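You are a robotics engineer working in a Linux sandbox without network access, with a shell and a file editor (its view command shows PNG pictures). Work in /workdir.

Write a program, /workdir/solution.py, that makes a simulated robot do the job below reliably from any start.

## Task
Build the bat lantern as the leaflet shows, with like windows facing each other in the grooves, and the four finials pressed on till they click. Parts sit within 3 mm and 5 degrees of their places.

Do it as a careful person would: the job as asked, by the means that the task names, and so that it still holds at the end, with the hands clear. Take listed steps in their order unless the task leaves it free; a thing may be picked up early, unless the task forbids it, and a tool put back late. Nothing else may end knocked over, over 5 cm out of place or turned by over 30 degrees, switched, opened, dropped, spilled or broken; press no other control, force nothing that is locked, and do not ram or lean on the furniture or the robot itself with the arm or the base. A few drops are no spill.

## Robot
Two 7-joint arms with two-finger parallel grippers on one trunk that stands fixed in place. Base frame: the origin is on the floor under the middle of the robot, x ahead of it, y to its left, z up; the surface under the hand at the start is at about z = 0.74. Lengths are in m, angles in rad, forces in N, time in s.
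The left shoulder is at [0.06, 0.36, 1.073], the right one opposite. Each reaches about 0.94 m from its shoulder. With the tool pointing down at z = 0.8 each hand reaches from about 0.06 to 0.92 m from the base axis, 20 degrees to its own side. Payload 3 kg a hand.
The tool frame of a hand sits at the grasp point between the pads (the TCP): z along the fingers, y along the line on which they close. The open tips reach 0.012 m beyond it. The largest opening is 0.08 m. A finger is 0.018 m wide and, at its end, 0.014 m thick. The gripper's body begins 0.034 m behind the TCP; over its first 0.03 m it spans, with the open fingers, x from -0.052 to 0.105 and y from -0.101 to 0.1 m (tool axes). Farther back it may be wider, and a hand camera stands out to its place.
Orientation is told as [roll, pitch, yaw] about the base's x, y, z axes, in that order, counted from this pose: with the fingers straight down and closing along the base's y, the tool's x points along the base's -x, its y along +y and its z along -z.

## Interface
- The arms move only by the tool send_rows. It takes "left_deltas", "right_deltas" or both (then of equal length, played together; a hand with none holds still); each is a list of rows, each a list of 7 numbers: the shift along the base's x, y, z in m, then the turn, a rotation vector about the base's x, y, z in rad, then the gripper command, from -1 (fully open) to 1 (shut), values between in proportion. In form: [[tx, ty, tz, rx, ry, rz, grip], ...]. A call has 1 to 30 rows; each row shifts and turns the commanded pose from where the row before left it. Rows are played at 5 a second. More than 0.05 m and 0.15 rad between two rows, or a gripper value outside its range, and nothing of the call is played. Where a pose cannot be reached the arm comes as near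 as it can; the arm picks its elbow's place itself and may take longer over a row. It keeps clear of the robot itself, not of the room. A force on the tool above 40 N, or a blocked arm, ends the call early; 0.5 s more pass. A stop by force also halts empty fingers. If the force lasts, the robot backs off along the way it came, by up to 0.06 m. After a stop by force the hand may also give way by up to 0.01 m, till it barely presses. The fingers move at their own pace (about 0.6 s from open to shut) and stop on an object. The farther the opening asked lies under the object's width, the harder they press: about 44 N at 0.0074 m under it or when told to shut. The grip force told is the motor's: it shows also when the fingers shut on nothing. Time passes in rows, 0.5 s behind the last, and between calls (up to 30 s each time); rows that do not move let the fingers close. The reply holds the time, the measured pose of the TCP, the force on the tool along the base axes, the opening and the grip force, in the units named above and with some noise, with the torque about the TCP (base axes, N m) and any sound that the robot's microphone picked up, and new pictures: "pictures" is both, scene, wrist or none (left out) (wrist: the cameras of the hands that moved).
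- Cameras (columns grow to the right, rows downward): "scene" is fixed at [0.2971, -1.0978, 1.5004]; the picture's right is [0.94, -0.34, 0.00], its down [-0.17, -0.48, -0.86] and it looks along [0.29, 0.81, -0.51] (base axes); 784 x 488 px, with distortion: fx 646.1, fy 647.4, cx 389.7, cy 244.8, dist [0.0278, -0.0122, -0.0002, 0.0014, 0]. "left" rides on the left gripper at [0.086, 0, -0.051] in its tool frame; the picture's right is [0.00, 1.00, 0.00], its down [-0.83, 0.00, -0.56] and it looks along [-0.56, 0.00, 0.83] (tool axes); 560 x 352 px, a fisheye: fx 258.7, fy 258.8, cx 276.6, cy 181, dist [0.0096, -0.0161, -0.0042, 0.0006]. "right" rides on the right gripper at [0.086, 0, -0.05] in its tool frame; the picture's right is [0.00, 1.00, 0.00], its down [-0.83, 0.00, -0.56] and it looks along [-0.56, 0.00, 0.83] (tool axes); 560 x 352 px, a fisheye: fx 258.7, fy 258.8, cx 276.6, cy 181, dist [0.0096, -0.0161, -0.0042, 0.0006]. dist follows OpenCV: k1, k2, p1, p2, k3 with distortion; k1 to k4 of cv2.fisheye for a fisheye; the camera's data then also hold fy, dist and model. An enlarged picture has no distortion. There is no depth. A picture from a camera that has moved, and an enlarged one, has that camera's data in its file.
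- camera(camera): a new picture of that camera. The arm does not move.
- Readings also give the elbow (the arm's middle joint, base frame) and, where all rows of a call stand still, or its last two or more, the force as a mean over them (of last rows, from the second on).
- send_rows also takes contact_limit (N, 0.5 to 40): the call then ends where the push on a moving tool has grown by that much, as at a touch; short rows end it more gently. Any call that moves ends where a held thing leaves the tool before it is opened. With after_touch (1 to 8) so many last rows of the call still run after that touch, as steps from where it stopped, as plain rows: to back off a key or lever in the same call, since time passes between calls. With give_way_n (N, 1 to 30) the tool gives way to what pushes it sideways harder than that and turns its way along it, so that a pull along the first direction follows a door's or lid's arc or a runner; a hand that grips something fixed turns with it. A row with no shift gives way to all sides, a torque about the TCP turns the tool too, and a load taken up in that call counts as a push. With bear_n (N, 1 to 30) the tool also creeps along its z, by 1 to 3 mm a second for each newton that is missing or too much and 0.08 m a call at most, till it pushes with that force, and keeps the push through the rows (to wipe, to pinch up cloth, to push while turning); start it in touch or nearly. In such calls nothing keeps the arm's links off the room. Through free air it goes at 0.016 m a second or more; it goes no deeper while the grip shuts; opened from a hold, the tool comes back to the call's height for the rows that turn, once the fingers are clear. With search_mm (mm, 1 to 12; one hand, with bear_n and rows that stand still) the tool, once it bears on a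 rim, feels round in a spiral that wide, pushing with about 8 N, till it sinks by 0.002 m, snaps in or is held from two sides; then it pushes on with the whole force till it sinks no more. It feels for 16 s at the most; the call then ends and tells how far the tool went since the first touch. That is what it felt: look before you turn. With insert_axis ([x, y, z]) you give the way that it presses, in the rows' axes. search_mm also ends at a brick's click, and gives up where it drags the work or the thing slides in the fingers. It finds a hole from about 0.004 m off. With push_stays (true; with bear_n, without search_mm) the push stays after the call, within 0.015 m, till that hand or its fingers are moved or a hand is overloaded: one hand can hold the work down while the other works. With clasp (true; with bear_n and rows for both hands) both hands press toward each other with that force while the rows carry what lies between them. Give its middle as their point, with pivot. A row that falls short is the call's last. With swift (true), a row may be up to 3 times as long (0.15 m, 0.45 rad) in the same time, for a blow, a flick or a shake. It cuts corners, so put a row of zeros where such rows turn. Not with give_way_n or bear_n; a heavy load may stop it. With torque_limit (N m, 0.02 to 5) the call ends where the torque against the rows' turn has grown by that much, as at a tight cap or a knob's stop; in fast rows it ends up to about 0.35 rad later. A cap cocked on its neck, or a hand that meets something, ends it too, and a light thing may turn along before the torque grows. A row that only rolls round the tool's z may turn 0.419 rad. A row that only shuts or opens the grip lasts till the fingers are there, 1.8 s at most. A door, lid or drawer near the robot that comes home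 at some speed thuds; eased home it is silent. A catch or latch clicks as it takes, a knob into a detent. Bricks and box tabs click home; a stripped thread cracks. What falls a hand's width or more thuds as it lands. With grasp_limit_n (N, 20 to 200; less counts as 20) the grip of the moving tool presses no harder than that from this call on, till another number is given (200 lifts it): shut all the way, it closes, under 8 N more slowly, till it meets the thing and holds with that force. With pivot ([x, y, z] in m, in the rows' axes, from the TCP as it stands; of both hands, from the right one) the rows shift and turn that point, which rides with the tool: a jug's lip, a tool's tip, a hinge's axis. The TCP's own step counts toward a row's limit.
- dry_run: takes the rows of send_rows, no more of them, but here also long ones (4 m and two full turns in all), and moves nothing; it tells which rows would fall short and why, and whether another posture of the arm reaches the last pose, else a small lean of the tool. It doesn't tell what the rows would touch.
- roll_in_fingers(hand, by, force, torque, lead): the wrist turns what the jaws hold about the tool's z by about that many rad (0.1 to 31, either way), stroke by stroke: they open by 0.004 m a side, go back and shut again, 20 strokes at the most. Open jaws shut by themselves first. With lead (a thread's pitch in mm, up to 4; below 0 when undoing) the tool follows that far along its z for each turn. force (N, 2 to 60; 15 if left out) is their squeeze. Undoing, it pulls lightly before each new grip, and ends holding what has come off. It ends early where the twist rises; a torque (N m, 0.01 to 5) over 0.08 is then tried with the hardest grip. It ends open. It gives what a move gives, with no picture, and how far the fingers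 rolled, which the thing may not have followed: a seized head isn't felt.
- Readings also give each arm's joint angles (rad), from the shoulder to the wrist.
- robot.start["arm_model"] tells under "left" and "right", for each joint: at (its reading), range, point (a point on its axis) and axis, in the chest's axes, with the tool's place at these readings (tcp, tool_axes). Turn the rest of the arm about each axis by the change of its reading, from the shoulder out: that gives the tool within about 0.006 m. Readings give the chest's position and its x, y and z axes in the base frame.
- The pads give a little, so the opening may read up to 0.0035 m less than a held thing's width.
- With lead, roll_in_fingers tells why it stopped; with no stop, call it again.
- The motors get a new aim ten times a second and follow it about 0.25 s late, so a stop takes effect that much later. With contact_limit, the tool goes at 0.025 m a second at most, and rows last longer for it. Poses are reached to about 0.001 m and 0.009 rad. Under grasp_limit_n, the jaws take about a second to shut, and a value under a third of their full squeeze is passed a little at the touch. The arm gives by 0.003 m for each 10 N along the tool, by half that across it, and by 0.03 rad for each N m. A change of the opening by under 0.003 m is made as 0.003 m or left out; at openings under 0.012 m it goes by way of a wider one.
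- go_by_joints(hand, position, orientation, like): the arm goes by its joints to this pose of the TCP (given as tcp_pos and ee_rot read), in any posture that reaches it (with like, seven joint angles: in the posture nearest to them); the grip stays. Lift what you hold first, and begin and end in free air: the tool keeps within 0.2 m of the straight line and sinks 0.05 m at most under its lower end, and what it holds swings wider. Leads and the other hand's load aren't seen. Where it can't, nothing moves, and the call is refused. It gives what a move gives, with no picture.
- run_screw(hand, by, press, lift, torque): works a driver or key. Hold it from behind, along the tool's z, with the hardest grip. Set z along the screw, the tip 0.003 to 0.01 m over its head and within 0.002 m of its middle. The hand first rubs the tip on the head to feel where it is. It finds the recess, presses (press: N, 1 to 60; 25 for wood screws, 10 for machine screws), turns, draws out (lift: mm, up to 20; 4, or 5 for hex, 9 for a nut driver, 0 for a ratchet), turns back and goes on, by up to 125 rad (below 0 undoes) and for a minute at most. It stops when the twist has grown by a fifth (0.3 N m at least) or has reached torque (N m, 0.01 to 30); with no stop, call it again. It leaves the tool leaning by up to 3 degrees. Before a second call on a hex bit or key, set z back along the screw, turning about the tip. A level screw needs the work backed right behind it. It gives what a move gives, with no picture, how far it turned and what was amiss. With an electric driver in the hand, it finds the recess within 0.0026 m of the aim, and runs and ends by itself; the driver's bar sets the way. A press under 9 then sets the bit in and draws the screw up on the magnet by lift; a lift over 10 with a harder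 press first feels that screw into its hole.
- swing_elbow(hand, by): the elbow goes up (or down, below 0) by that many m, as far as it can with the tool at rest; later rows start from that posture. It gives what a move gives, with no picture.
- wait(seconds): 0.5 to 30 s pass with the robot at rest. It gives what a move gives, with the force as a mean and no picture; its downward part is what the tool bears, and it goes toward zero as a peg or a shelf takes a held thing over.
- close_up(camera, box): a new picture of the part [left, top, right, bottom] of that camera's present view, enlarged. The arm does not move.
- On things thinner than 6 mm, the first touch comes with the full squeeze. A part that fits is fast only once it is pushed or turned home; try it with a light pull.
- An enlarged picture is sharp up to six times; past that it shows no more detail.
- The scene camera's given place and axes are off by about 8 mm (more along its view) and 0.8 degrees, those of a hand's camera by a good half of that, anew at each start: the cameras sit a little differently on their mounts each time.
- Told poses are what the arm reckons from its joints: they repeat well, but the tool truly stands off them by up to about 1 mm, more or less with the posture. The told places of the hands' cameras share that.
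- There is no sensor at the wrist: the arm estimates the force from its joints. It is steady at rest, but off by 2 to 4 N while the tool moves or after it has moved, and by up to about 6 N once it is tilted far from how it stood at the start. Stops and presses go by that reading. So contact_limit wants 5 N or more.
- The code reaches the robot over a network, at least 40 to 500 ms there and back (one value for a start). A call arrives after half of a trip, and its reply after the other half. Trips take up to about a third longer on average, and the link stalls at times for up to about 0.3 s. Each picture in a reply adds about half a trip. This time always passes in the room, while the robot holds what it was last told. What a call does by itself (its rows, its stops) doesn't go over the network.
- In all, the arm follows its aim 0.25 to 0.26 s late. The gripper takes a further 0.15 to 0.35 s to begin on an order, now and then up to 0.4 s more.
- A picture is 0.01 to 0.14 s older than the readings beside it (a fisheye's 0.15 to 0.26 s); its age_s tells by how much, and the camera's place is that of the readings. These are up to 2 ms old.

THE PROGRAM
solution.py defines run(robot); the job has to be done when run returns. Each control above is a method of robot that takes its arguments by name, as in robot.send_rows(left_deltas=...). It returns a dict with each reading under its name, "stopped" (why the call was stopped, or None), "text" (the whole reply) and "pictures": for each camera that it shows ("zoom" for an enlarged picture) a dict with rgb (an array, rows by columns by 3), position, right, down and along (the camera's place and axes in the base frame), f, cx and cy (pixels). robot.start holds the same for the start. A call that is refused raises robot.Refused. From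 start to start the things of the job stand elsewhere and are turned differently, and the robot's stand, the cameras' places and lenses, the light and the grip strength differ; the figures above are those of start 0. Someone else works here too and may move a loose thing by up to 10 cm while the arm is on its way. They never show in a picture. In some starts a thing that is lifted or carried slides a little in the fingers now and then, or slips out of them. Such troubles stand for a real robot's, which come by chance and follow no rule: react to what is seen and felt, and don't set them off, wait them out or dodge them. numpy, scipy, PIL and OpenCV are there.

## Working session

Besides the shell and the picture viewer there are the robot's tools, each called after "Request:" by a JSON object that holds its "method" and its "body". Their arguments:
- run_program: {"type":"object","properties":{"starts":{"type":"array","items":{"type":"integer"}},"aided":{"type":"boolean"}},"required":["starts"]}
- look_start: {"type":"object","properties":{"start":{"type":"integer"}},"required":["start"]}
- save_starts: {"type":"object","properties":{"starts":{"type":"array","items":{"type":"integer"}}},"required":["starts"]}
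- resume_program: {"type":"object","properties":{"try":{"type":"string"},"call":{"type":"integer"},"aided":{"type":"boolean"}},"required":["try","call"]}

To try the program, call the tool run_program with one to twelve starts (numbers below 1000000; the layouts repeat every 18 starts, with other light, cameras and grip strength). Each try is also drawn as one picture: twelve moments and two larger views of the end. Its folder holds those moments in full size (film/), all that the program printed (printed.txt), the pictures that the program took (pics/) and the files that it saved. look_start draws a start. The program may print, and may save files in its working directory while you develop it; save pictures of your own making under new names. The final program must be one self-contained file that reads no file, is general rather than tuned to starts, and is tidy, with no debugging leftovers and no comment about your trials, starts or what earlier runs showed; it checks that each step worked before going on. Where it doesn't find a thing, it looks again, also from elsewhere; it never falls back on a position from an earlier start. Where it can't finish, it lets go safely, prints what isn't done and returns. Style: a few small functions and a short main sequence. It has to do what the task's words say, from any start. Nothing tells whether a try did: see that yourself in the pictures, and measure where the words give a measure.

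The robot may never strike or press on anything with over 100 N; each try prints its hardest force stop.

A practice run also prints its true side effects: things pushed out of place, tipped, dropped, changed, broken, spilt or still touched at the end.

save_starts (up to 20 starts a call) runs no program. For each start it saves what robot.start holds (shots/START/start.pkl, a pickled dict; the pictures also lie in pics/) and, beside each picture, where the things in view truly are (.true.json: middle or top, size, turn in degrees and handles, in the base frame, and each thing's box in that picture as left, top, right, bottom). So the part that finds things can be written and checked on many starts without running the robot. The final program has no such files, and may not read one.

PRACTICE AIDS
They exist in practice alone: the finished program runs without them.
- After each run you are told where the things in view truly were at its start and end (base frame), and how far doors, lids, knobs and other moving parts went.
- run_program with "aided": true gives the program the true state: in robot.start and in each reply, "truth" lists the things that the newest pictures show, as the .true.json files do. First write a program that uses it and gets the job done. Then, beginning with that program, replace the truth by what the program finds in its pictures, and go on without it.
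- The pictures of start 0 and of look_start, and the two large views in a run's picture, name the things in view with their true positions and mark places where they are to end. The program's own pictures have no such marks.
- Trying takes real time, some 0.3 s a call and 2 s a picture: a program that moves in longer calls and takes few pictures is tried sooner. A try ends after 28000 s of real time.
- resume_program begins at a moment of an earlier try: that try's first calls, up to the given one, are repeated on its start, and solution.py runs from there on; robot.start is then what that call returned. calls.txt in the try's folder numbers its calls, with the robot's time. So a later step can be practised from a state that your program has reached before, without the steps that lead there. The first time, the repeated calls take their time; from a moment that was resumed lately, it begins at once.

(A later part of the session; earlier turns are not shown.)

```bash
cd /workdir; ls; ls runs; wc -l src/*.py dev/*.py; cat src/a_geo.py src/b_shapes.py
```

```text
dev
pics
runs
shots
solution.py
src
start0
002_start0
003_start0
004_start0
005_start0
006_start0
007_start0
007_start1
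007_start13
007_start16
007_start5
007_start6
007_start9
008_start0
009_start0
010_start0
010_start1
010_start5
010_start6
011_start0
012_start0
012_start1
012_start5
012_start7
  147 src/a_geo.py
  102 src/b_shapes.py
  195 src/c_see.py
  174 src/d_arm.py
   72 src/e_plan.py
  319 src/f_job.py
   20 dev/e1.py
   52 dev/e2.py
   43 dev/e3.py
   21 dev/e4.py
   20 dev/e5.py
   39 dev/e6.py
   58 dev/e7.py
   21 dev/e8.py
    6 dev/ed.py
   44 dev/lib0.py
   89 dev/logx.py
   15 dev/mont.py
   40 dev/p1.py
   10 dev/p2.py
   20 dev/t1.py
   20 dev/t2.py
    3 dev/t3.py
   53 dev/t4.py
   28 dev/t5.py
   23 dev/t6.py
   27 dev/t7.py
   13 dev/t8.py
   14 dev/t9.py
   65 dev/vis.py
 1753 total
"""Builds the bat lantern: candle, posts, windows, top frame, finials, roof.

Every part is found by fitting its shape to the edges in the hand cameras' pictures. Grasps are
planned against what was found, and each part is aimed by sight, felt home and then looked at.
Poses are 4 x 4 matrices in the base frame; shapes are written in mm.
"""
from collections import namedtuple
from itertools import islice, product

import cv2
import numpy as np
from numpy.linalg import inv, norm
from scipy.optimize import least_squares
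from scipy.spatial import ConvexHull
from scipy.spatial.transform import Rotation

MM, DEG = 0.001, np.pi / 180
X, Y, Z = np.eye(3)
RANDOM = np.random.default_rng(1)


# ---------------------------------------------------------------- geometry

def pose(shift=(0, 0, 0), turn=(0, 0, 0)):
    """The rigid motion that turns by a rotation vector and then shifts."""
    motion = np.eye(4)
    motion[:3, :3] = cv2.Rodrigues(np.array(turn, float))[0]
    motion[:3, 3] = shift
    return motion


def spin(axis, degrees):
    return pose(turn=axis * degrees * DEG)


def at(x, y, z, yaw=0):
    return pose(np.array([x, y, z]) * MM, Z * yaw * DEG)


def raised(place, height):
    return pose(Z * height) @ place


def tilt(place):
    """Degrees between a pose's z axis and the vertical, up or down."""
    return np.arccos(np.minimum(abs(place[..., 2, 2]), 1)) / DEG


def moved(motion, points):
    return np.asarray(points) @ motion[:3, :3].T + motion[:3, 3]


def step_between(start, goal):
    """Shift and rotation vector, along the base axes, that lead from one pose to another."""
    turn = Rotation.from_matrix(goal[:3, :3] @ start[:3, :3].T).as_rotvec()
    return np.r_[goal[:3, 3] - start[:3, 3], turn]


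def unit(vectors):
    return vectors / np.maximum(norm(vectors, axis=-1, keepdims=True), 1e-12)


def rectangle(half_x, half_y, z, x=0, y=0):
    return np.array([(x + i * half_x, y + j * half_y, z) for i, j in zip((1, -1, -1, 1, 1), (1, 1, -1, -1, 1))])


def circle(radius, z, x=0, y=0):
    angles = np.arange(0, 361, 15) * DEG
    return np.c_[x + radius * np.cos(angles), y + radius * np.sin(angles), np.full(25, z)]


def block(half_x, half_y, low, high, x=0, y=0):
    return np.r_[rectangle(half_x, half_y, low, x, y), rectangle(half_x, half_y, high, x, y)]


def lathed(*profile):
    return np.concatenate([circle(radius, z) for z, radius in profile])


def hull_edges(hull):
    """Each edge of a convex body as its two ends and the normals of its two faces."""
    for face, (triangle, neighbours) in enumerate(zip(hull.simplices, hull.neighbors)):
        for corner, other in zip(triangle, neighbours):
            normals = hull.equations[[face, other], :3]
            if other > face and normals[0] @ normals[1] < 0.9999:
                yield (*hull.points[triangle[triangle != corner]], *normals)


class Shape:
    """A rigid thing made of convex bodies, with lines (points, normal) marked on their faces."""

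    def __init__(self, bodies, marks=(), spacing=1.2):
        hulls = [ConvexHull(body * MM) for body in bodies]
        self.bodies = [np.unique(hull.equations.round(6), axis=0) for hull in hulls]
        edges = [edge for hull in hulls for edge in hull_edges(hull)]
        edges += [(a * MM, b * MM, normal, normal)
                  for outline, normal in marks for a, b in zip(outline, outline[1:])]
        edges = np.array(edges)
        self.corners = np.unique(edges[:, :2].reshape(-1, 3).round(6), axis=0)
        counts = np.ceil(norm(edges[:, 1] - edges[:, 0], axis=1) / (spacing * MM)).astype(int)
        shares = np.concatenate([(np.arange(count) + 0.5) / count for count in counts])
        edges = np.repeat(edges, counts, axis=0)
        self.points = edges[:, 0] + shares[:, None] * (edges[:, 1] - edges[:, 0])
        self.tangents, self.normals = unit(edges[:, 1] - edges[:, 0]), edges[:, 2:]
        bend = (edges[:, 2] * edges[:, 3]).sum(1)
        self.drawn = (bend < 0.7) | (bend > 0.9999)
        cells = np.round(self.points / (4 * MM))
        self.cloud = np.r_[self.corners, self.points[np.unique(cells, axis=0, return_index=True)[1]]]
        self.middle = (self.corners.min(0) + self.corners.max(0)) / 2
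        self.half = self.corners.max(0) - self.middle
        self.radius = norm(self.corners - self.middle, axis=1).max()

    def distance(self, points):
        """How far points lie outside the shape, never overrated; below zero inside."""
        return np.min([(points @ body[:, :3].T + body[:, 3]).max(1) for body in self.bodies], axis=0)

    def hides(self, points, eye, margin=-0.2 * MM):
        """Which of the points the shape, grown by the margin, hides from an eye."""
        hidden = np.zeros(len(points), bool)
        for body in self.bodies:
            height = points @ body[:, :3].T + body[:, 3] - margin
            climb = (eye - points) @ body[:, :3].T
            crossing = -height / np.where(abs(climb) < 1e-12, 1e-12, climb)
            enters = np.where(climb < 0, crossing, 0).max(1).clip(0)
            leaves = np.where(climb >= 0, crossing, 1).min(1).clip(None, 1)
            hidden |= enters < leaves
        return hidden


def gap(solids, things, least=0.03):
    """The least distance between two lists of (shape, pose), up to a limit."""
    for (solid, here), (thing, there) in product(solids, things):
        relative = inv(there) @ here
        if norm(moved(relative, solid.middle) - thing.middle) < solid.radius + thing.radius + least:
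            for shape, points in ((thing, moved(relative, solid.cloud)), (solid, moved(inv(relative), thing.cloud))):
                near = (abs(points - shape.middle) < shape.half + least).all(1)
                least = shape.distance(points[near]).min(initial=least) if near.any() else least
    return least


def lowest(solids):
    return min(moved(place, shape.corners)[:, 2].min() for shape, place in solids)


def apart(shape, here, there):
    """The farthest that any point of a shape lies from itself in two poses."""
    return norm(moved(here, shape.corners) - moved(there, shape.corners), axis=1).max()


# ---------------------------------------------------------------- the kit

CORNERS = [(40, -40), (40, 40), (-40, -40), (-40, 40)]
SOCKETS = [(-10, 165), (65, 165), (-10, 235), (65, 235)]
STANDS = [(40, -150), (110, -150), (40, -260), (110, -260)]
DOWN, LYING = spin(Y, 180), spin(Y, 90)


def window_shape(half_figure):
    figure = half_figure + [(-x, z) for x, z in half_figure[::-1] if x]
    pane = [(x * 18.1 + 8 * np.cos(a), 45 + z * 28.4 + 8 * np.sin(a))
            for quarter, (x, z) in enumerate(((1, 1), (-1, 1), (-1, -1), (1, -1)))
            for a in (quarter * 90 + np.arange(0, 91, 30)) * DEG]
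    return Shape([block(34.5, 1.5, 0, 90)], [(np.array([(x, depth * side, z) for x, z in line + line[:1]]), Y * side)
                                             for line, depth in ((pane, 1.4), (figure, 1.4)) for side in (1, -1)])


def post_shape():
    groove = np.array([(9, y, z) for y, z in ((-2.1, 100.5), (-2.1, 9.5), (2.1, 9.5), (2.1, 100.5))])
    marks = [(moved(turn, outline), moved(turn, normal)) for turn in (spin(Z, a) for a in range(0, 360, 90))
             for outline, normal in ((groove, X), (rectangle(2, 2.1, 100.5, 7)[:4], Z))]
    return Shape([block(5, 5, 0, 9.5), block(9, 9, 9.5, 100.5), lathed((100.5, 3), (114.5, 3), (116, 1.5))], marks)


def frame_shape():
    """The top frame is seen as one slab with marks, and it is in the way as four bars."""
    frame = Shape([block(52, 52, -3, 3)], [(outline, Z * side) for side in (1, -1) for outline in
                                           [rectangle(29, 29, 3 * side)] + [circle(3.4, 3 * side, *xy) for xy in CORNERS]])
    frame.bodies = Shape([moved(spin(Z, a), block(11.5, 52, -3, 3, 40.5)) for a in range(0, 360, 90)]).bodies
    return frame


BASE = Shape([block(56, 56, 0, 16)], [(circle(15.6, 16), Z)] + [(rectangle(5.3, 5.3, 16, *xy), Z) for xy in CORNERS])
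CANDLE = Shape([lathed((0, 15), (38.5, 15), (40, 13.5)), lathed((39, 2), (43.5, 3.9), (46, 4.3), (52, 3.1), (59, 0.2))])
POST = post_shape()
BAT = window_shape([(0, 38.1), (2.6, 42.8), (6.3, 39.9), (9.1, 44.4), (13.6, 41.7), (16.7, 47.1), (22.8, 46.3),
                    (19.4, 53), (12.1, 55.5), (7.9, 51.2), (3.6, 50.3), (2.8, 55.7), (1.6, 53)])
STAR = window_shape([(0, 65.1), (4.7, 52.6), (17.9, 51.9), (7.8, 43.7), (11.1, 30.6), (0, 37.9)])
FRAME = frame_shape()
FINIAL = Shape([lathed((0, 7.5), (12, 7.5), (15.5, 6.1), (22, 0.5))], [(circle(3.3, 0), -Z)], spacing=0.6)
ROOF = Shape([block(28.1, 28.1, 0, 6), np.r_[block(33, 33, 6, 7.2), rectangle(6.7, 6.7, 35.4)],
              lathed((35.4, 6.5), (49, 6.5), (51, 4.8))])
BOARD = Shape([block(11.2, 11.2, 0, 9, *xy) for xy in SOCKETS] + [block(8, 40.8, 0, 12, *xy) for xy in STANDS]
              + [block(59, 4, 0, 9, -60, y) for y in (-128, -172)], [(rectangle(260, 360, 0, 120), Z)], spacing=3)
BACKDROP = Shape([np.r_[rectangle(100, 212, 0, 278), rectangle(5, 212, 262, 333)], block(10, 600, 0, 600, 395)], spacing=8)

Grip = namedtuple("Grip", "site width cost")
Kind = namedtuple("Kind", "name shape tint turns depth rests grips")


def grips(site, width, most_lean, cost=0):
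    """Ways to hold a part by a site, with the fingers closing along the site's y."""
    return [Grip(site @ spin(Y, lean) @ DOWN, width * MM, cost) for lean in range(-most_lean, most_lean + 1, 15)]


WINDOW_GRIPS = grips(at(0, 0, 79), 3, 15) + grips(at(0, 0, 83, 90), 69, 60, cost=2)
FINIAL_GRIPS = grips(at(0, 0, 10.5), 15, 105) + [grip for askew in range(0, 360, 15) if askew % 180 for grip in
                                                 grips(at(0, 0, 9) @ spin(X, askew) @ LYING, 23, 30, cost=3)]
UPRIGHT_OR_LYING = [np.eye(4), LYING]
WINDOW_RESTS = [np.eye(4), spin(X, 90)]
KINDS = {kind.name: kind for kind in (
    Kind("base", BASE, (0.44, 0.38, 0.9), 4, 0, [np.eye(4)], []),
    Kind("candle", CANDLE, (0.17, 0.14, 0.9), 12, 6 * MM, UPRIGHT_OR_LYING, grips(at(0, 0, 30), 30, 90)),
    Kind("post", POST, (0.84, 0.88, -1.9), 4, 9.5 * MM, UPRIGHT_OR_LYING, grips(at(0, 0, 89), 18, 90)),
    Kind("bat window", BAT, (1.37, 2.1, -0.8), 2, 91 * MM, WINDOW_RESTS, WINDOW_GRIPS),
    Kind("star window", STAR, (1.03, -1.7, -2), 2, 91 * MM, WINDOW_RESTS, WINDOW_GRIPS),
    Kind("top frame", FRAME, (0.44, 0.38, 0.9), 4, 15.5 * MM, [np.eye(4)],
         grips(at(0, 40.5, 0), 23, 15) + grips(at(0, 40.5, 0, 180), 23, 15)),
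    Kind("finial", FINIAL, (0.49, 1.15, 0), 12, 9.5 * MM, UPRIGHT_OR_LYING, FINIAL_GRIPS),
    Kind("roof", ROOF, (-0.98, 0.73, -1), 4, 6 * MM, [np.eye(4)], grips(at(0, 0, 46.5), 13, 30)))}


class Part:
    """One piece: its seat on the base, the points of other parts that bear it, and where it is now."""

    def __init__(self, name, seat, supports=(), holder=None):
        self.kind, self.shape = KINDS[name], KINDS[name].shape
        self.seat, self.supports, self.holder = seat, supports, holder
        self.place, self.last_seen, self.seated, self.tries = None, None, False, 0

    def lose(self):
        self.place, self.last_seen = None, self.place[:3, 3]

    def corners(self):
        return moved(self.place, self.shape.corners)


def lantern_parts():
    """All parts in the leaflet's order."""
    base = Part("base", np.eye(4))
    on_base = [(base, (*xy, 16)) for xy in CORNERS]
    posts = [Part("post", at(*xy, 6.5), on_base, at(*socket, 0)) for xy, socket in zip(CORNERS, SOCKETS)]
    windows = []
    for name, (x, y), stand in zip(["bat window"] * 2 + ["star window"] * 2, [(40, 0), (-40, 0), (0, 40), (0, -40)], STANDS):
        grooves = [(post, ((4 * u + x) / 5, (4 * v + y) / 5, 107)) for post, (u, v) in zip(posts, CORNERS) if u == x or v == y]
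        windows.append(Part(name, at(x, y, 16, 90 if x else 0), grooves, at(*stand, 0, 90)))
    frame = Part("top frame", at(0, 0, 110), [(post, (*xy, 122)) for post, xy in zip(posts, CORNERS)], at(-60, -150, 12))
    on_frame = [(frame, (*xy, 113)) for xy in CORNERS]
    return [base, Part("candle", at(0, 0, 10), on_base), *posts, *windows, frame,
            *[Part("finial", at(*xy, 113), on_frame) for xy in CORNERS], Part("roof", at(0, 0, 107), on_frame)]
```

```bash
cd /workdir; cat src/c_see.py src/d_arm.py
```

```text
# ---------------------------------------------------------------- seeing

class View:
    """A picture with the place of its camera, and what is known to block the sight in it."""

    def __init__(self, picture, mount=np.eye(4), screens=()):
        self.lens, self.screens = picture, list(screens)
        axes = np.column_stack([picture[axis] for axis in ("right", "down", "along")])
        self.told = pose(picture["position"], Rotation.from_matrix(axes).as_rotvec())
        self.camera = self.told @ mount
        self.light = cv2.GaussianBlur((np.asarray(picture["rgb"], np.float32) / 255) ** 2.2, (0, 0), 0.8) + 0.001
        self.size = np.array(self.light.shape[1::-1])
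        self.cache = {}

    def pixels(self, points, camera=None):
        return lens_pixels(self.lens, moved(inv(self.camera if camera is None else camera), points))

    def sees(self, points, things):
        """Which points lie in the picture and behind none of the things, given as (shape, pose)."""
        pixels, eye = self.pixels(points), self.camera[:3, 3]
        seen = ((pixels > 4) & (pixels < self.size - 5)).all(1)
        rays = unit(points - eye)
        seen &= rays @ self.camera[:3, 2] > 0.5
        for shape, place in self.screens + list(things):
            middle = moved(place, shape.middle) - eye
            near = seen & (norm(np.cross(rays, middle), axis=1) < shape.radius)
            if near.any():
                seen[near] = ~shape.hides(moved(inv(place), points[near]), moved(inv(place), eye))
        return seen

    def edge_maps(self, blur):
        """For eight directions across an edge, how surely there is such an edge at each pixel."""
        if blur not in self.cache:
            smooth = cv2.GaussianBlur(16 * self.light ** 0.25, (0, 0), blur / 2)
            slope_x, slope_y = (cv2.Sobel(smooth, -1, *order, scale=(1 + blur) / 12) for order in ((1, 0), (0, 1)))
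            xx, xy, yy = (np.einsum("ijk,ijk->ij", *pair) for pair in
                          ((slope_x, slope_x), (slope_x, slope_y), (slope_y, slope_y)))
            maps = []
            for angle in np.arange(8) * np.pi / 8:
                across = xx * np.cos(angle) ** 2 + xy * np.sin(2 * angle) + yy * np.sin(angle) ** 2
                sureness = (across / (xx + yy + 0.05)) ** 4
                maps.append(cv2.GaussianBlur(sureness.astype(np.float32), (0, 0), blur / 2))
            self.cache[blur] = np.array(maps)
        return self.cache[blur]


def lens_pixels(lens, points):
    """Where points, given in a camera's own axes, fall in its picture."""
    flat = points[..., :2] / np.maximum(points[..., 2:], 1e-4)
    if lens.get("model") == "fisheye":
        angle = np.arctan(norm(flat, axis=-1, keepdims=True))
        flat = unit(flat) * angle * np.polyval([*lens["dist"][::-1], 1], angle ** 2)
    elif "dist" in lens:
        flat = flat * np.polyval([lens["dist"][1], lens["dist"][0], 1], (flat ** 2).sum(-1, keepdims=True))
    return flat * (lens["f"], lens.get("fy", lens["f"])) + (lens["cx"], lens["cy"])


def sample(image, pixels):
    return cv2.remap(image, np.asarray(pixels, np.float32), None, cv2.INTER_LINEAR, borderMode=cv2.BORDER_REPLICATE)


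def outline(view, shape, place, others, frame):
    """The shape's visible edge points: pixels, directions across, and pixel motion per step of the frame."""
    facing = np.einsum("ijk,ik->ij", shape.normals, unit(moved(inv(place), view.camera[:3, 3]) - shape.points))
    chosen = np.flatnonzero((facing.min(1) * facing.max(1) < 0) | shape.drawn & (facing.min(1) > 0.12))
    chosen = chosen[view.sees(moved(place, shape.points[chosen]), [(shape, place), *others])]
    points = moved(place, shape.points[chosen])
    pixels = view.pixels(points)
    slopes = np.stack([view.pixels(points + 1e-5 * axis) - pixels for axis in (X, Y, Z)], axis=2) / 1e-5
    along = np.einsum("ijk,ik->ij", slopes, shape.tangents[chosen] @ place[:3, :3].T)
    turning = np.cross((points - frame[:3, 3])[:, None], slopes)
    motion = np.concatenate([slopes @ frame[:3, :3], turning @ frame[:3, :3]], axis=2)
    return pixels, unit(along[:, ::-1] * (1, -1)), motion, chosen


def edge_offsets(view, pixels, across, reach):
    """How far across each edge point the picture's edge lies, and how distinct it is (0 to 1)."""
    steps = np.arange(-reach - 1, reach + 1.01, 0.5)
    line = pixels[:, None] + steps[:, None] * across[:, None]
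    along = across[:, None, ::-1] * (1, -1)
    profile = sum(sample(view.light, line + side * along) for side in (-1, 0, 1)) / 3
    slope = norm((profile[:, 2:] - profile[:, :-2]) / profile.mean(1, keepdims=True) ** 0.7, axis=2)
    before, peak, after = slope[:, :-2], slope[:, 1:-1], slope[:, 2:]
    merit = peak * ((peak >= before) & (peak > after)) * np.exp(-(steps[2:-2] / reach) ** 2)
    best = (np.arange(len(pixels)), merit.argmax(1))
    fine = 0.25 * (after - before)[best] / np.maximum((2 * peak - before - after)[best], 1e-6)
    return steps[2:-2][best[1]] + fine.clip(-0.5, 0.5), merit[best] ** 2 / (merit[best] ** 2 + 0.025 ** 2)


def nudged(place, frame, step):
    return frame @ pose(step[:3], step[3:]) @ inv(frame) @ place


def rough_fit(shape, guess, views, spread, others, frame):
    """A random search, narrowed round by round, for the step that lays most edges on the pictures' edges."""
    step, cloud = np.zeros(6), RANDOM.normal(size=(1500, 6)) * spread
    for blur in (5, 5, 3, 3, 1.5):
        scores = -0.004 * (((step + cloud) / spread) ** 2).sum(1)
        for view in views:
            pixels, across, motion, _ = outline(view, shape, nudged(guess, frame, step), others, frame)
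            if len(pixels):
                few = RANDOM.permutation(len(pixels))[:200]
                spots = (pixels[few, :, None] + motion[few] @ cloud.T).round().astype(int)
                direction = np.round(np.arctan2(across[few, 1], across[few, 0]) / np.pi * 8).astype(int) % 8
                scores += view.edge_maps(blur)[direction[:, None], spots[:, 1].clip(0, view.size[1] - 1),
                                               spots[:, 0].clip(0, view.size[0] - 1)].mean(0) / len(views)
        leaders = cloud[np.argsort(-scores)[:30]]
        step, leaders = step + leaders[0], leaders - leaders[0]
        cloud = np.r_[leaders, np.repeat(leaders, 20, 0) + RANDOM.normal(size=(600, 6)) * spread * blur / 20]
    return step


def fit(shape, guess, views, spread, others=(), frame=None):
    """The pose near the guess that matches the pictures best, and the share of its edges that show in them.

    The spread tells how far off the guess may be, in mm and degrees along the axes of the frame.
    """
    frame = pose(guess[:3, 3]) if frame is None else frame
    spread = np.array(spread) * np.repeat([MM, DEG], 3)
    step, shares = rough_fit(shape, guess, views, spread, others, frame), [0]
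    for reach in (5, 4, 3, 3, 2, 2, 2):
        normal, pull, shares = np.diag(spread ** -2), -step / spread ** 2, []
        for view in views:
            pixels, across, motion, _ = outline(view, shape, nudged(guess, frame, step), others, frame)
            if len(pixels) > 10:
                offsets, sureness = edge_offsets(view, pixels, across, reach)
                slopes = np.einsum("ij,ijk->ik", across, motion)
                weights = sureness * (1 - (offsets / reach) ** 2).clip(0) ** 2 * min(4, 150 / len(pixels))
                normal, pull = normal + slopes.T * weights @ slopes, pull + slopes.T * weights @ offsets
                shares += list(sureness * (abs(offsets) < 1.2))
        step = step + np.linalg.solve(normal, pull)
    return nudged(guess, frame, step), np.mean(shares or [0])


def fit_near_or_far(shape, guess, views, near, far, others, frame=None):
    """Fits with a small spread, and with a large one where that matches clearly better."""
    fits = [fit(shape, guess, views, near, others, frame)]
    fits += [fit(shape, guess, views, far, others, frame) for _ in range(2) if fits[0][1] < 0.85]
    best = max(fits, key=lambda found: found[1])
    return best if best[1] > fits[0][1] + 0.08 else fits[0]


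def tints(view, points):
    """The colours at points, as logarithms of red over green, green over blue, and green."""
    red, green, blue = np.moveaxis(np.log(sample(view.light, view.pixels(points))), -1, 0)
    return np.stack([red - green, green - blue, green], -1)


def table_field(view, things, height):
    """A grid of points over the table, and which of them the camera sees well."""
    field = np.stack(np.meshgrid(np.arange(0.3, 1.05, 0.002), np.arange(-0.6, 0.65, 0.002), [height]), -1)[:, :, 0]
    rays = unit(field - view.camera[:3, 3])
    seen = view.sees(field.reshape(-1, 3), things).reshape(field.shape[:2])
    return field, seen & (rays[..., 2] < -0.55) & (rays @ view.camera[:3, 2] > 0.65)


def mat_tint(view, height):
    """The mat's colour in this camera: it is the least red of the large areas."""
    field, seen = table_field(view, [], height)
    colours = tints(view, field)[seen]
    low, high = np.percentile(colours[:, 0], [4, 16])
    return np.median(colours[(colours[:, 0] > low) & (colours[:, 0] < high)], axis=0)


def coloured(view, kind, points, mat):
    """Which points show a kind's colour rather than that of the mat, the wood or another kind."""
    palette = [kind.tint, (0, 0, 0), (0, 0, -1), (0.49, 0.51, 0.3), (0.49, 0.51, -0.7)] + [k.tint for k in KINDS.values()]
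    colours = tints(view, points) - mat
    return np.argmin([norm((colours - tint) * (1, 1, 0.3), axis=-1) for tint in palette], axis=0) == 0


def colour_spots(view, kind, things, height, mat):
    """Points of a level plane where the picture shows a kind's colour and none of the known things."""
    field, seen = table_field(view, things, height)
    mask = (seen & coloured(view, kind, field, mat)).astype(np.uint8)
    for operation in (cv2.MORPH_OPEN, cv2.MORPH_CLOSE):
        mask = cv2.morphologyEx(mask, operation, np.ones((3, 3)))
    count, labels = cv2.connectedComponents(mask)
    spots = [field[labels == label] for label in range(1, count)]
    face = np.prod(np.sort(2 * kind.shape.half)[1:]) / 0.002 ** 2
    return [spot.mean(0) for spot in sorted(spots, key=len, reverse=True) if 0.1 * face < len(spot) < 6 * face]


def best_rest(view, kind, spot, floor, things):
    """The way of lying on the floor, in the direction of a spot, that matches the picture best."""
    eye, fits = view.camera[:3, 3], []
    for rest in kind.rests:
        for yaw in range(0, 360 if tilt(rest) > 1 else 360 // kind.turns, 30):
            guess = spin(Z, yaw) @ rest @ pose(-kind.shape.middle)
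            height = floor - lowest([(kind.shape, guess)])
            middle = pose(eye + (spot - eye) * (height - eye[2]) / (spot[2] - eye[2]))
            fits.append(fit(kind.shape, middle @ guess, [view], (6, 6, 1.5, 3, 3, 10), things, middle))
    return fit(kind.shape, max(fits, key=lambda found: found[1])[0], [view], (2, 2, 1.5, 4, 4, 3), things)


# ---------------------------------------------------------------- the arms

FINGER = Shape([block(9, 7, -6, 12, 0, 7), np.r_[rectangle(9, 7, -6, 0, 9), rectangle(11, 10, -34, 0, 17)]], spacing=3)
PALM = Shape([np.r_[rectangle(24, 100, -34), block(32, 100, -100, -50)], block(13, 18, -77, -43, -39),
              np.array([(x, y, z) for x, z in ((85, -45), (106, -64), (84, -80), (30, -90), (30, -70)) for y in (-22, 22)]),
              lathed((-260, 48), (-100, 48))], spacing=4)
PAD_EDGES = (([(7.2, 42, 11.2), (7.2, 50.7, 11.2), (8.6, 49.9, -5.2)], X),
             ([(7.6, 48.6, -5.5), (-8.6, 48.6, -5.5), (-8.6, 42, -5.5)], -Z))
OPEN_PADS = Shape([], [(np.array(line) * (1, side, 1), normal) for line, normal in PAD_EDGES for side in (1, -1)], 0.3)
WIDEST = 0.08


class Trouble(Exception):
    """A step did not go as it should."""


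def hand(tool, opening):
    return [(FINGER, tool @ spin(Z, side) @ pose(Y * opening / 2)) for side in (0, 180)] + [(PALM, tool)]


class Arm:
    """One arm with its gripper and camera. While it holds a part, part.place is tool @ hold."""

    def __init__(self, robot, side):
        self.robot, self.side, self.sign = robot, side, 1 if side == "left" else -1
        self.grip, self.part, self.hold, self.width = -1.0, None, None, 0
        self.mount, self.mat = np.eye(4), None
        self.read(robot.start)
        model = robot.start["arm_model"][side]
        self.axes, self.pivots = unit(np.array(model["axis"])), np.add(model["point"], robot.start["chest position"])
        self.first_joints, self.first_tool = self.joints, self.tool
        self.limits = np.array(model["range"]) + (0.12, -0.12)
        self.limits[[3, 5], 0] = 0.65, 0.25
        self.lens = robot.start["pictures"][side]
        self.eye = inv(self.tool) @ View(self.lens).told

    def read(self, reply):
        turn = Rotation.from_euler("xyz", reply[f"{self.side}_ee_rot"]).as_rotvec()
        self.tool = pose(reply[f"{self.side}_tcp_pos"], turn) @ DOWN
        self.joints, self.opening = np.array(reply[f"{self.side}_joint angles"]), reply[f"{self.side}_opening"]

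    def forward(self, joints):
        """The tool's pose at these joint angles, and each joint's axis and pivot."""
        motion, axes, pivots = np.eye(4), [], []
        for axis, pivot, angle in zip(self.axes, self.pivots, joints - self.first_joints):
            axes.append(motion[:3, :3] @ axis)
            pivots.append(moved(motion, pivot))
            turn = pose(turn=axis * angle)
            turn[:3, 3] = pivot - turn[:3, :3] @ pivot
            motion = motion @ turn
        return motion @ self.first_tool, np.array(axes), np.array(pivots)

    def posture(self, goal):
        """Joint angles, well inside their ranges and with the elbow up, that reach a pose; else None."""
        joints = np.array([0, 0.2, 0, 1.9, 0, 0.9, 0])
        joints[6] = step_between(self.forward(joints)[0], goal)[3:] @ self.axes[6]
        for _ in range(25):
            tool, axes, pivots = self.forward(joints)
            error = step_between(tool, goal)
            if norm(error) < 1e-3:
                joints[6] = (joints[6] - self.limits[6, 0]) % (2 * np.pi) + self.limits[6, 0]
                return joints if ((joints > self.limits[:, 0]) & (joints < self.limits[:, 1])).all() else None
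            slopes = np.c_[np.cross(axes, tool[:3, 3] - pivots), axes].T * (1, 1, 0, 1, 1, 1, 1)
            change = slopes.T @ np.linalg.solve(slopes @ slopes.T + 1e-4 * np.eye(6), error)
            joints += change / max(1, 2.5 * norm(change))
        return None

    def solids(self, tool):
        return hand(tool, self.opening) + ([(self.part.shape, tool @ self.hold)] if self.part else [])

    def play(self, waypoints, stride=0.04, rests=1, **options):
        """Moves straight through the poses. Gives the last reply."""
        rows = []
        for start, goal in zip([self.tool, *waypoints], waypoints):
            step = step_between(start, goal)
            count = int(max(norm(step[:3]) / stride, norm(step[3:]) / 0.14) + 0.99) or 1
            rows += [[*(step / count).tolist(), self.grip]] * count
        rows += [[0.0] * 6 + [self.grip]] * rests
        for first in range(0, len(rows), 30):
            reply = self.robot.send_rows(**{f"{self.side}_deltas": rows[first:first + 30]}, **options)
            self.read(reply)
            if self.part and self.opening < self.width / 2:
                part, self.part = self.part, None
                part.last_seen = self.tool[:3, 3]
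                raise Trouble(f"the {part.kind.name} slipped out of the fingers")
            if reply["stopped"]:
                break
        return reply

    def set_opening(self, opening):
        self.grip = float(1 - 2 * min(opening, WIDEST) / WIDEST)
        self.play([])

    def settle(self, goal, tip, tolerance):
        """Comes down to a pose again and again, till a point of the tool is sideways where it should be."""
        for _ in range(4):
            if self.play([raised(goal, 3 * MM), goal], 4 * MM, contact_limit=10)["stopped"]:
                return False
            if norm((moved(self.tool, tip) - moved(goal, tip))[:2]) < tolerance:
                break
        return True

    def travel(self, goal, things):
        """Goes up, across at the least height that clears the things, and down to the goal."""
        joints = self.posture(goal)
        if joints is None:
            raise Trouble(f"the {self.side} arm cannot reach that far")
        count = int(max(norm(goal[:3, 3] - self.tool[:3, 3]) / 0.04, abs(joints - self.joints).max() / 0.12)) + 1
        path = np.array([self.forward(between)[0] for between in np.linspace(self.joints, joints, count + 1)])
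        path[0], path[-1] = self.tool, goal
        path[:, :3, 3] = np.linspace(self.tool[:3, 3], goal[:3, 3], count + 1)
        for height in np.arange(path[:, 2, 3].min(), 1.1, 0.02):
            path[:, 2, 3] = path[:, 2, 3].clip(height)
            if count == 1 or all(gap(self.solids(tool), things) > 0.015 for tool in path):
                break
        stopped = self.play([*path[int(path[0, 2, 3] == self.tool[2, 3]):], goal])["stopped"]
        if stopped or norm(step_between(self.tool, goal) * np.repeat([10, 1], 3)) > 0.06:
            raise Trouble(f"the {self.side} arm did not arrive: {stopped}")

    def viewpoint(self, target, distance, heading, slant):
        """The tool pose from which the camera sees a target, slanted from straight above."""
        tool = spin(Z, heading * self.sign) @ spin(Y, 34 - slant) @ DOWN
        return pose(target - moved(tool @ self.eye, Z * distance)) @ tool

    def look(self, points=None):
        """The camera's whole view, or a close-up of the points."""
        if points is None:
            picture = self.robot.camera(camera=self.side)["pictures"][self.side]
        else:
            size = np.array(self.lens["rgb"].shape[1::-1])
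            pixels = lens_pixels(self.lens, moved(inv(self.tool @ self.eye @ self.mount), points)).clip(0, size)
            half = np.clip(np.ptp(pixels, axis=0).max() / 2 + 20, 47, size[1] / 2)
            middle = ((pixels.min(0) + pixels.max(0)) / 2).clip(half, size - half)
            box = np.r_[middle - half, middle + half].round().astype(int).tolist()
            picture = self.robot.close_up(camera=self.side, box=box)["pictures"]["zoom"]
        view = View(picture, self.mount)
        self.tool = view.told @ inv(self.eye)
        view.screens = self.solids(self.tool)[:2]
        return view

    def calibrate(self, base, things):
        """Finds how the camera sits on the hand, from its own pads and the base. Gives the base's pose."""
        self.set_opening(WIDEST)
        views = [self.look(moved(self.tool, pad)) for pad in np.split(OPEN_PADS.corners[OPEN_PADS.corners[:, 1].argsort()], 2)]
        for view in views:
            view.screens = []
        found, share = fit(OPEN_PADS, self.tool, views, (4, 4, 4, 0.7, 0.7, 0.7))
        pads = [(view, moved(self.tool, OPEN_PADS.corners), view.pixels(moved(found, OPEN_PADS.corners)))
                for view in views if share > 0.5]
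        sights, top = [], rectangle(56, 56, 16)[:4] * MM

        def misfit(x):
            mount, corners = pose(x[:3], x[3:6]), moved(base @ pose(x[6:9], Z * x[9]), top)
            errors = [x[:10] / (0.005, 0.005, 0.005, 0.01, 0.01, 0.01, 0.05, 0.05, 0.001, 0.1), x[10:] / 0.0004]
            errors += [(view.pixels(points, view.told @ mount) - pixels) / 3 for view, points, pixels in pads]
            errors += [(view.pixels(corners + slack, view.told @ mount) - pixels) / 0.3
                       for (view, pixels), slack in zip(sights, x[10:].reshape(-1, 3))]
            return np.concatenate([error.ravel() for error in errors])

        x = least_squares(misfit, np.zeros(19), x_scale=MM).x
        for distance, heading, slant in ((0.33, 0, 40), (0.26, -80, 25), (0.22, 20, 25)):
            self.mount, guess = pose(x[:3], x[3:6]), base @ pose(x[6:9], Z * x[9])
            self.travel(self.viewpoint(moved(guess, top).mean(0), distance, heading, slant), things)
            view = self.look(moved(guess, top))
            found, share = fit(BASE, guess, [view], (6, 6, 3, 0.7, 0.7, 2))
            if share > 0.5:
                sights.append((view, view.pixels(moved(found, top))))
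                x = least_squares(misfit, x, x_scale=MM).x
        if len(sights) < 2:
            raise Trouble("the base is not where it was seen")
        self.mount = pose(x[:3], x[3:6])
        return base @ pose(x[6:9], Z * x[9])
```

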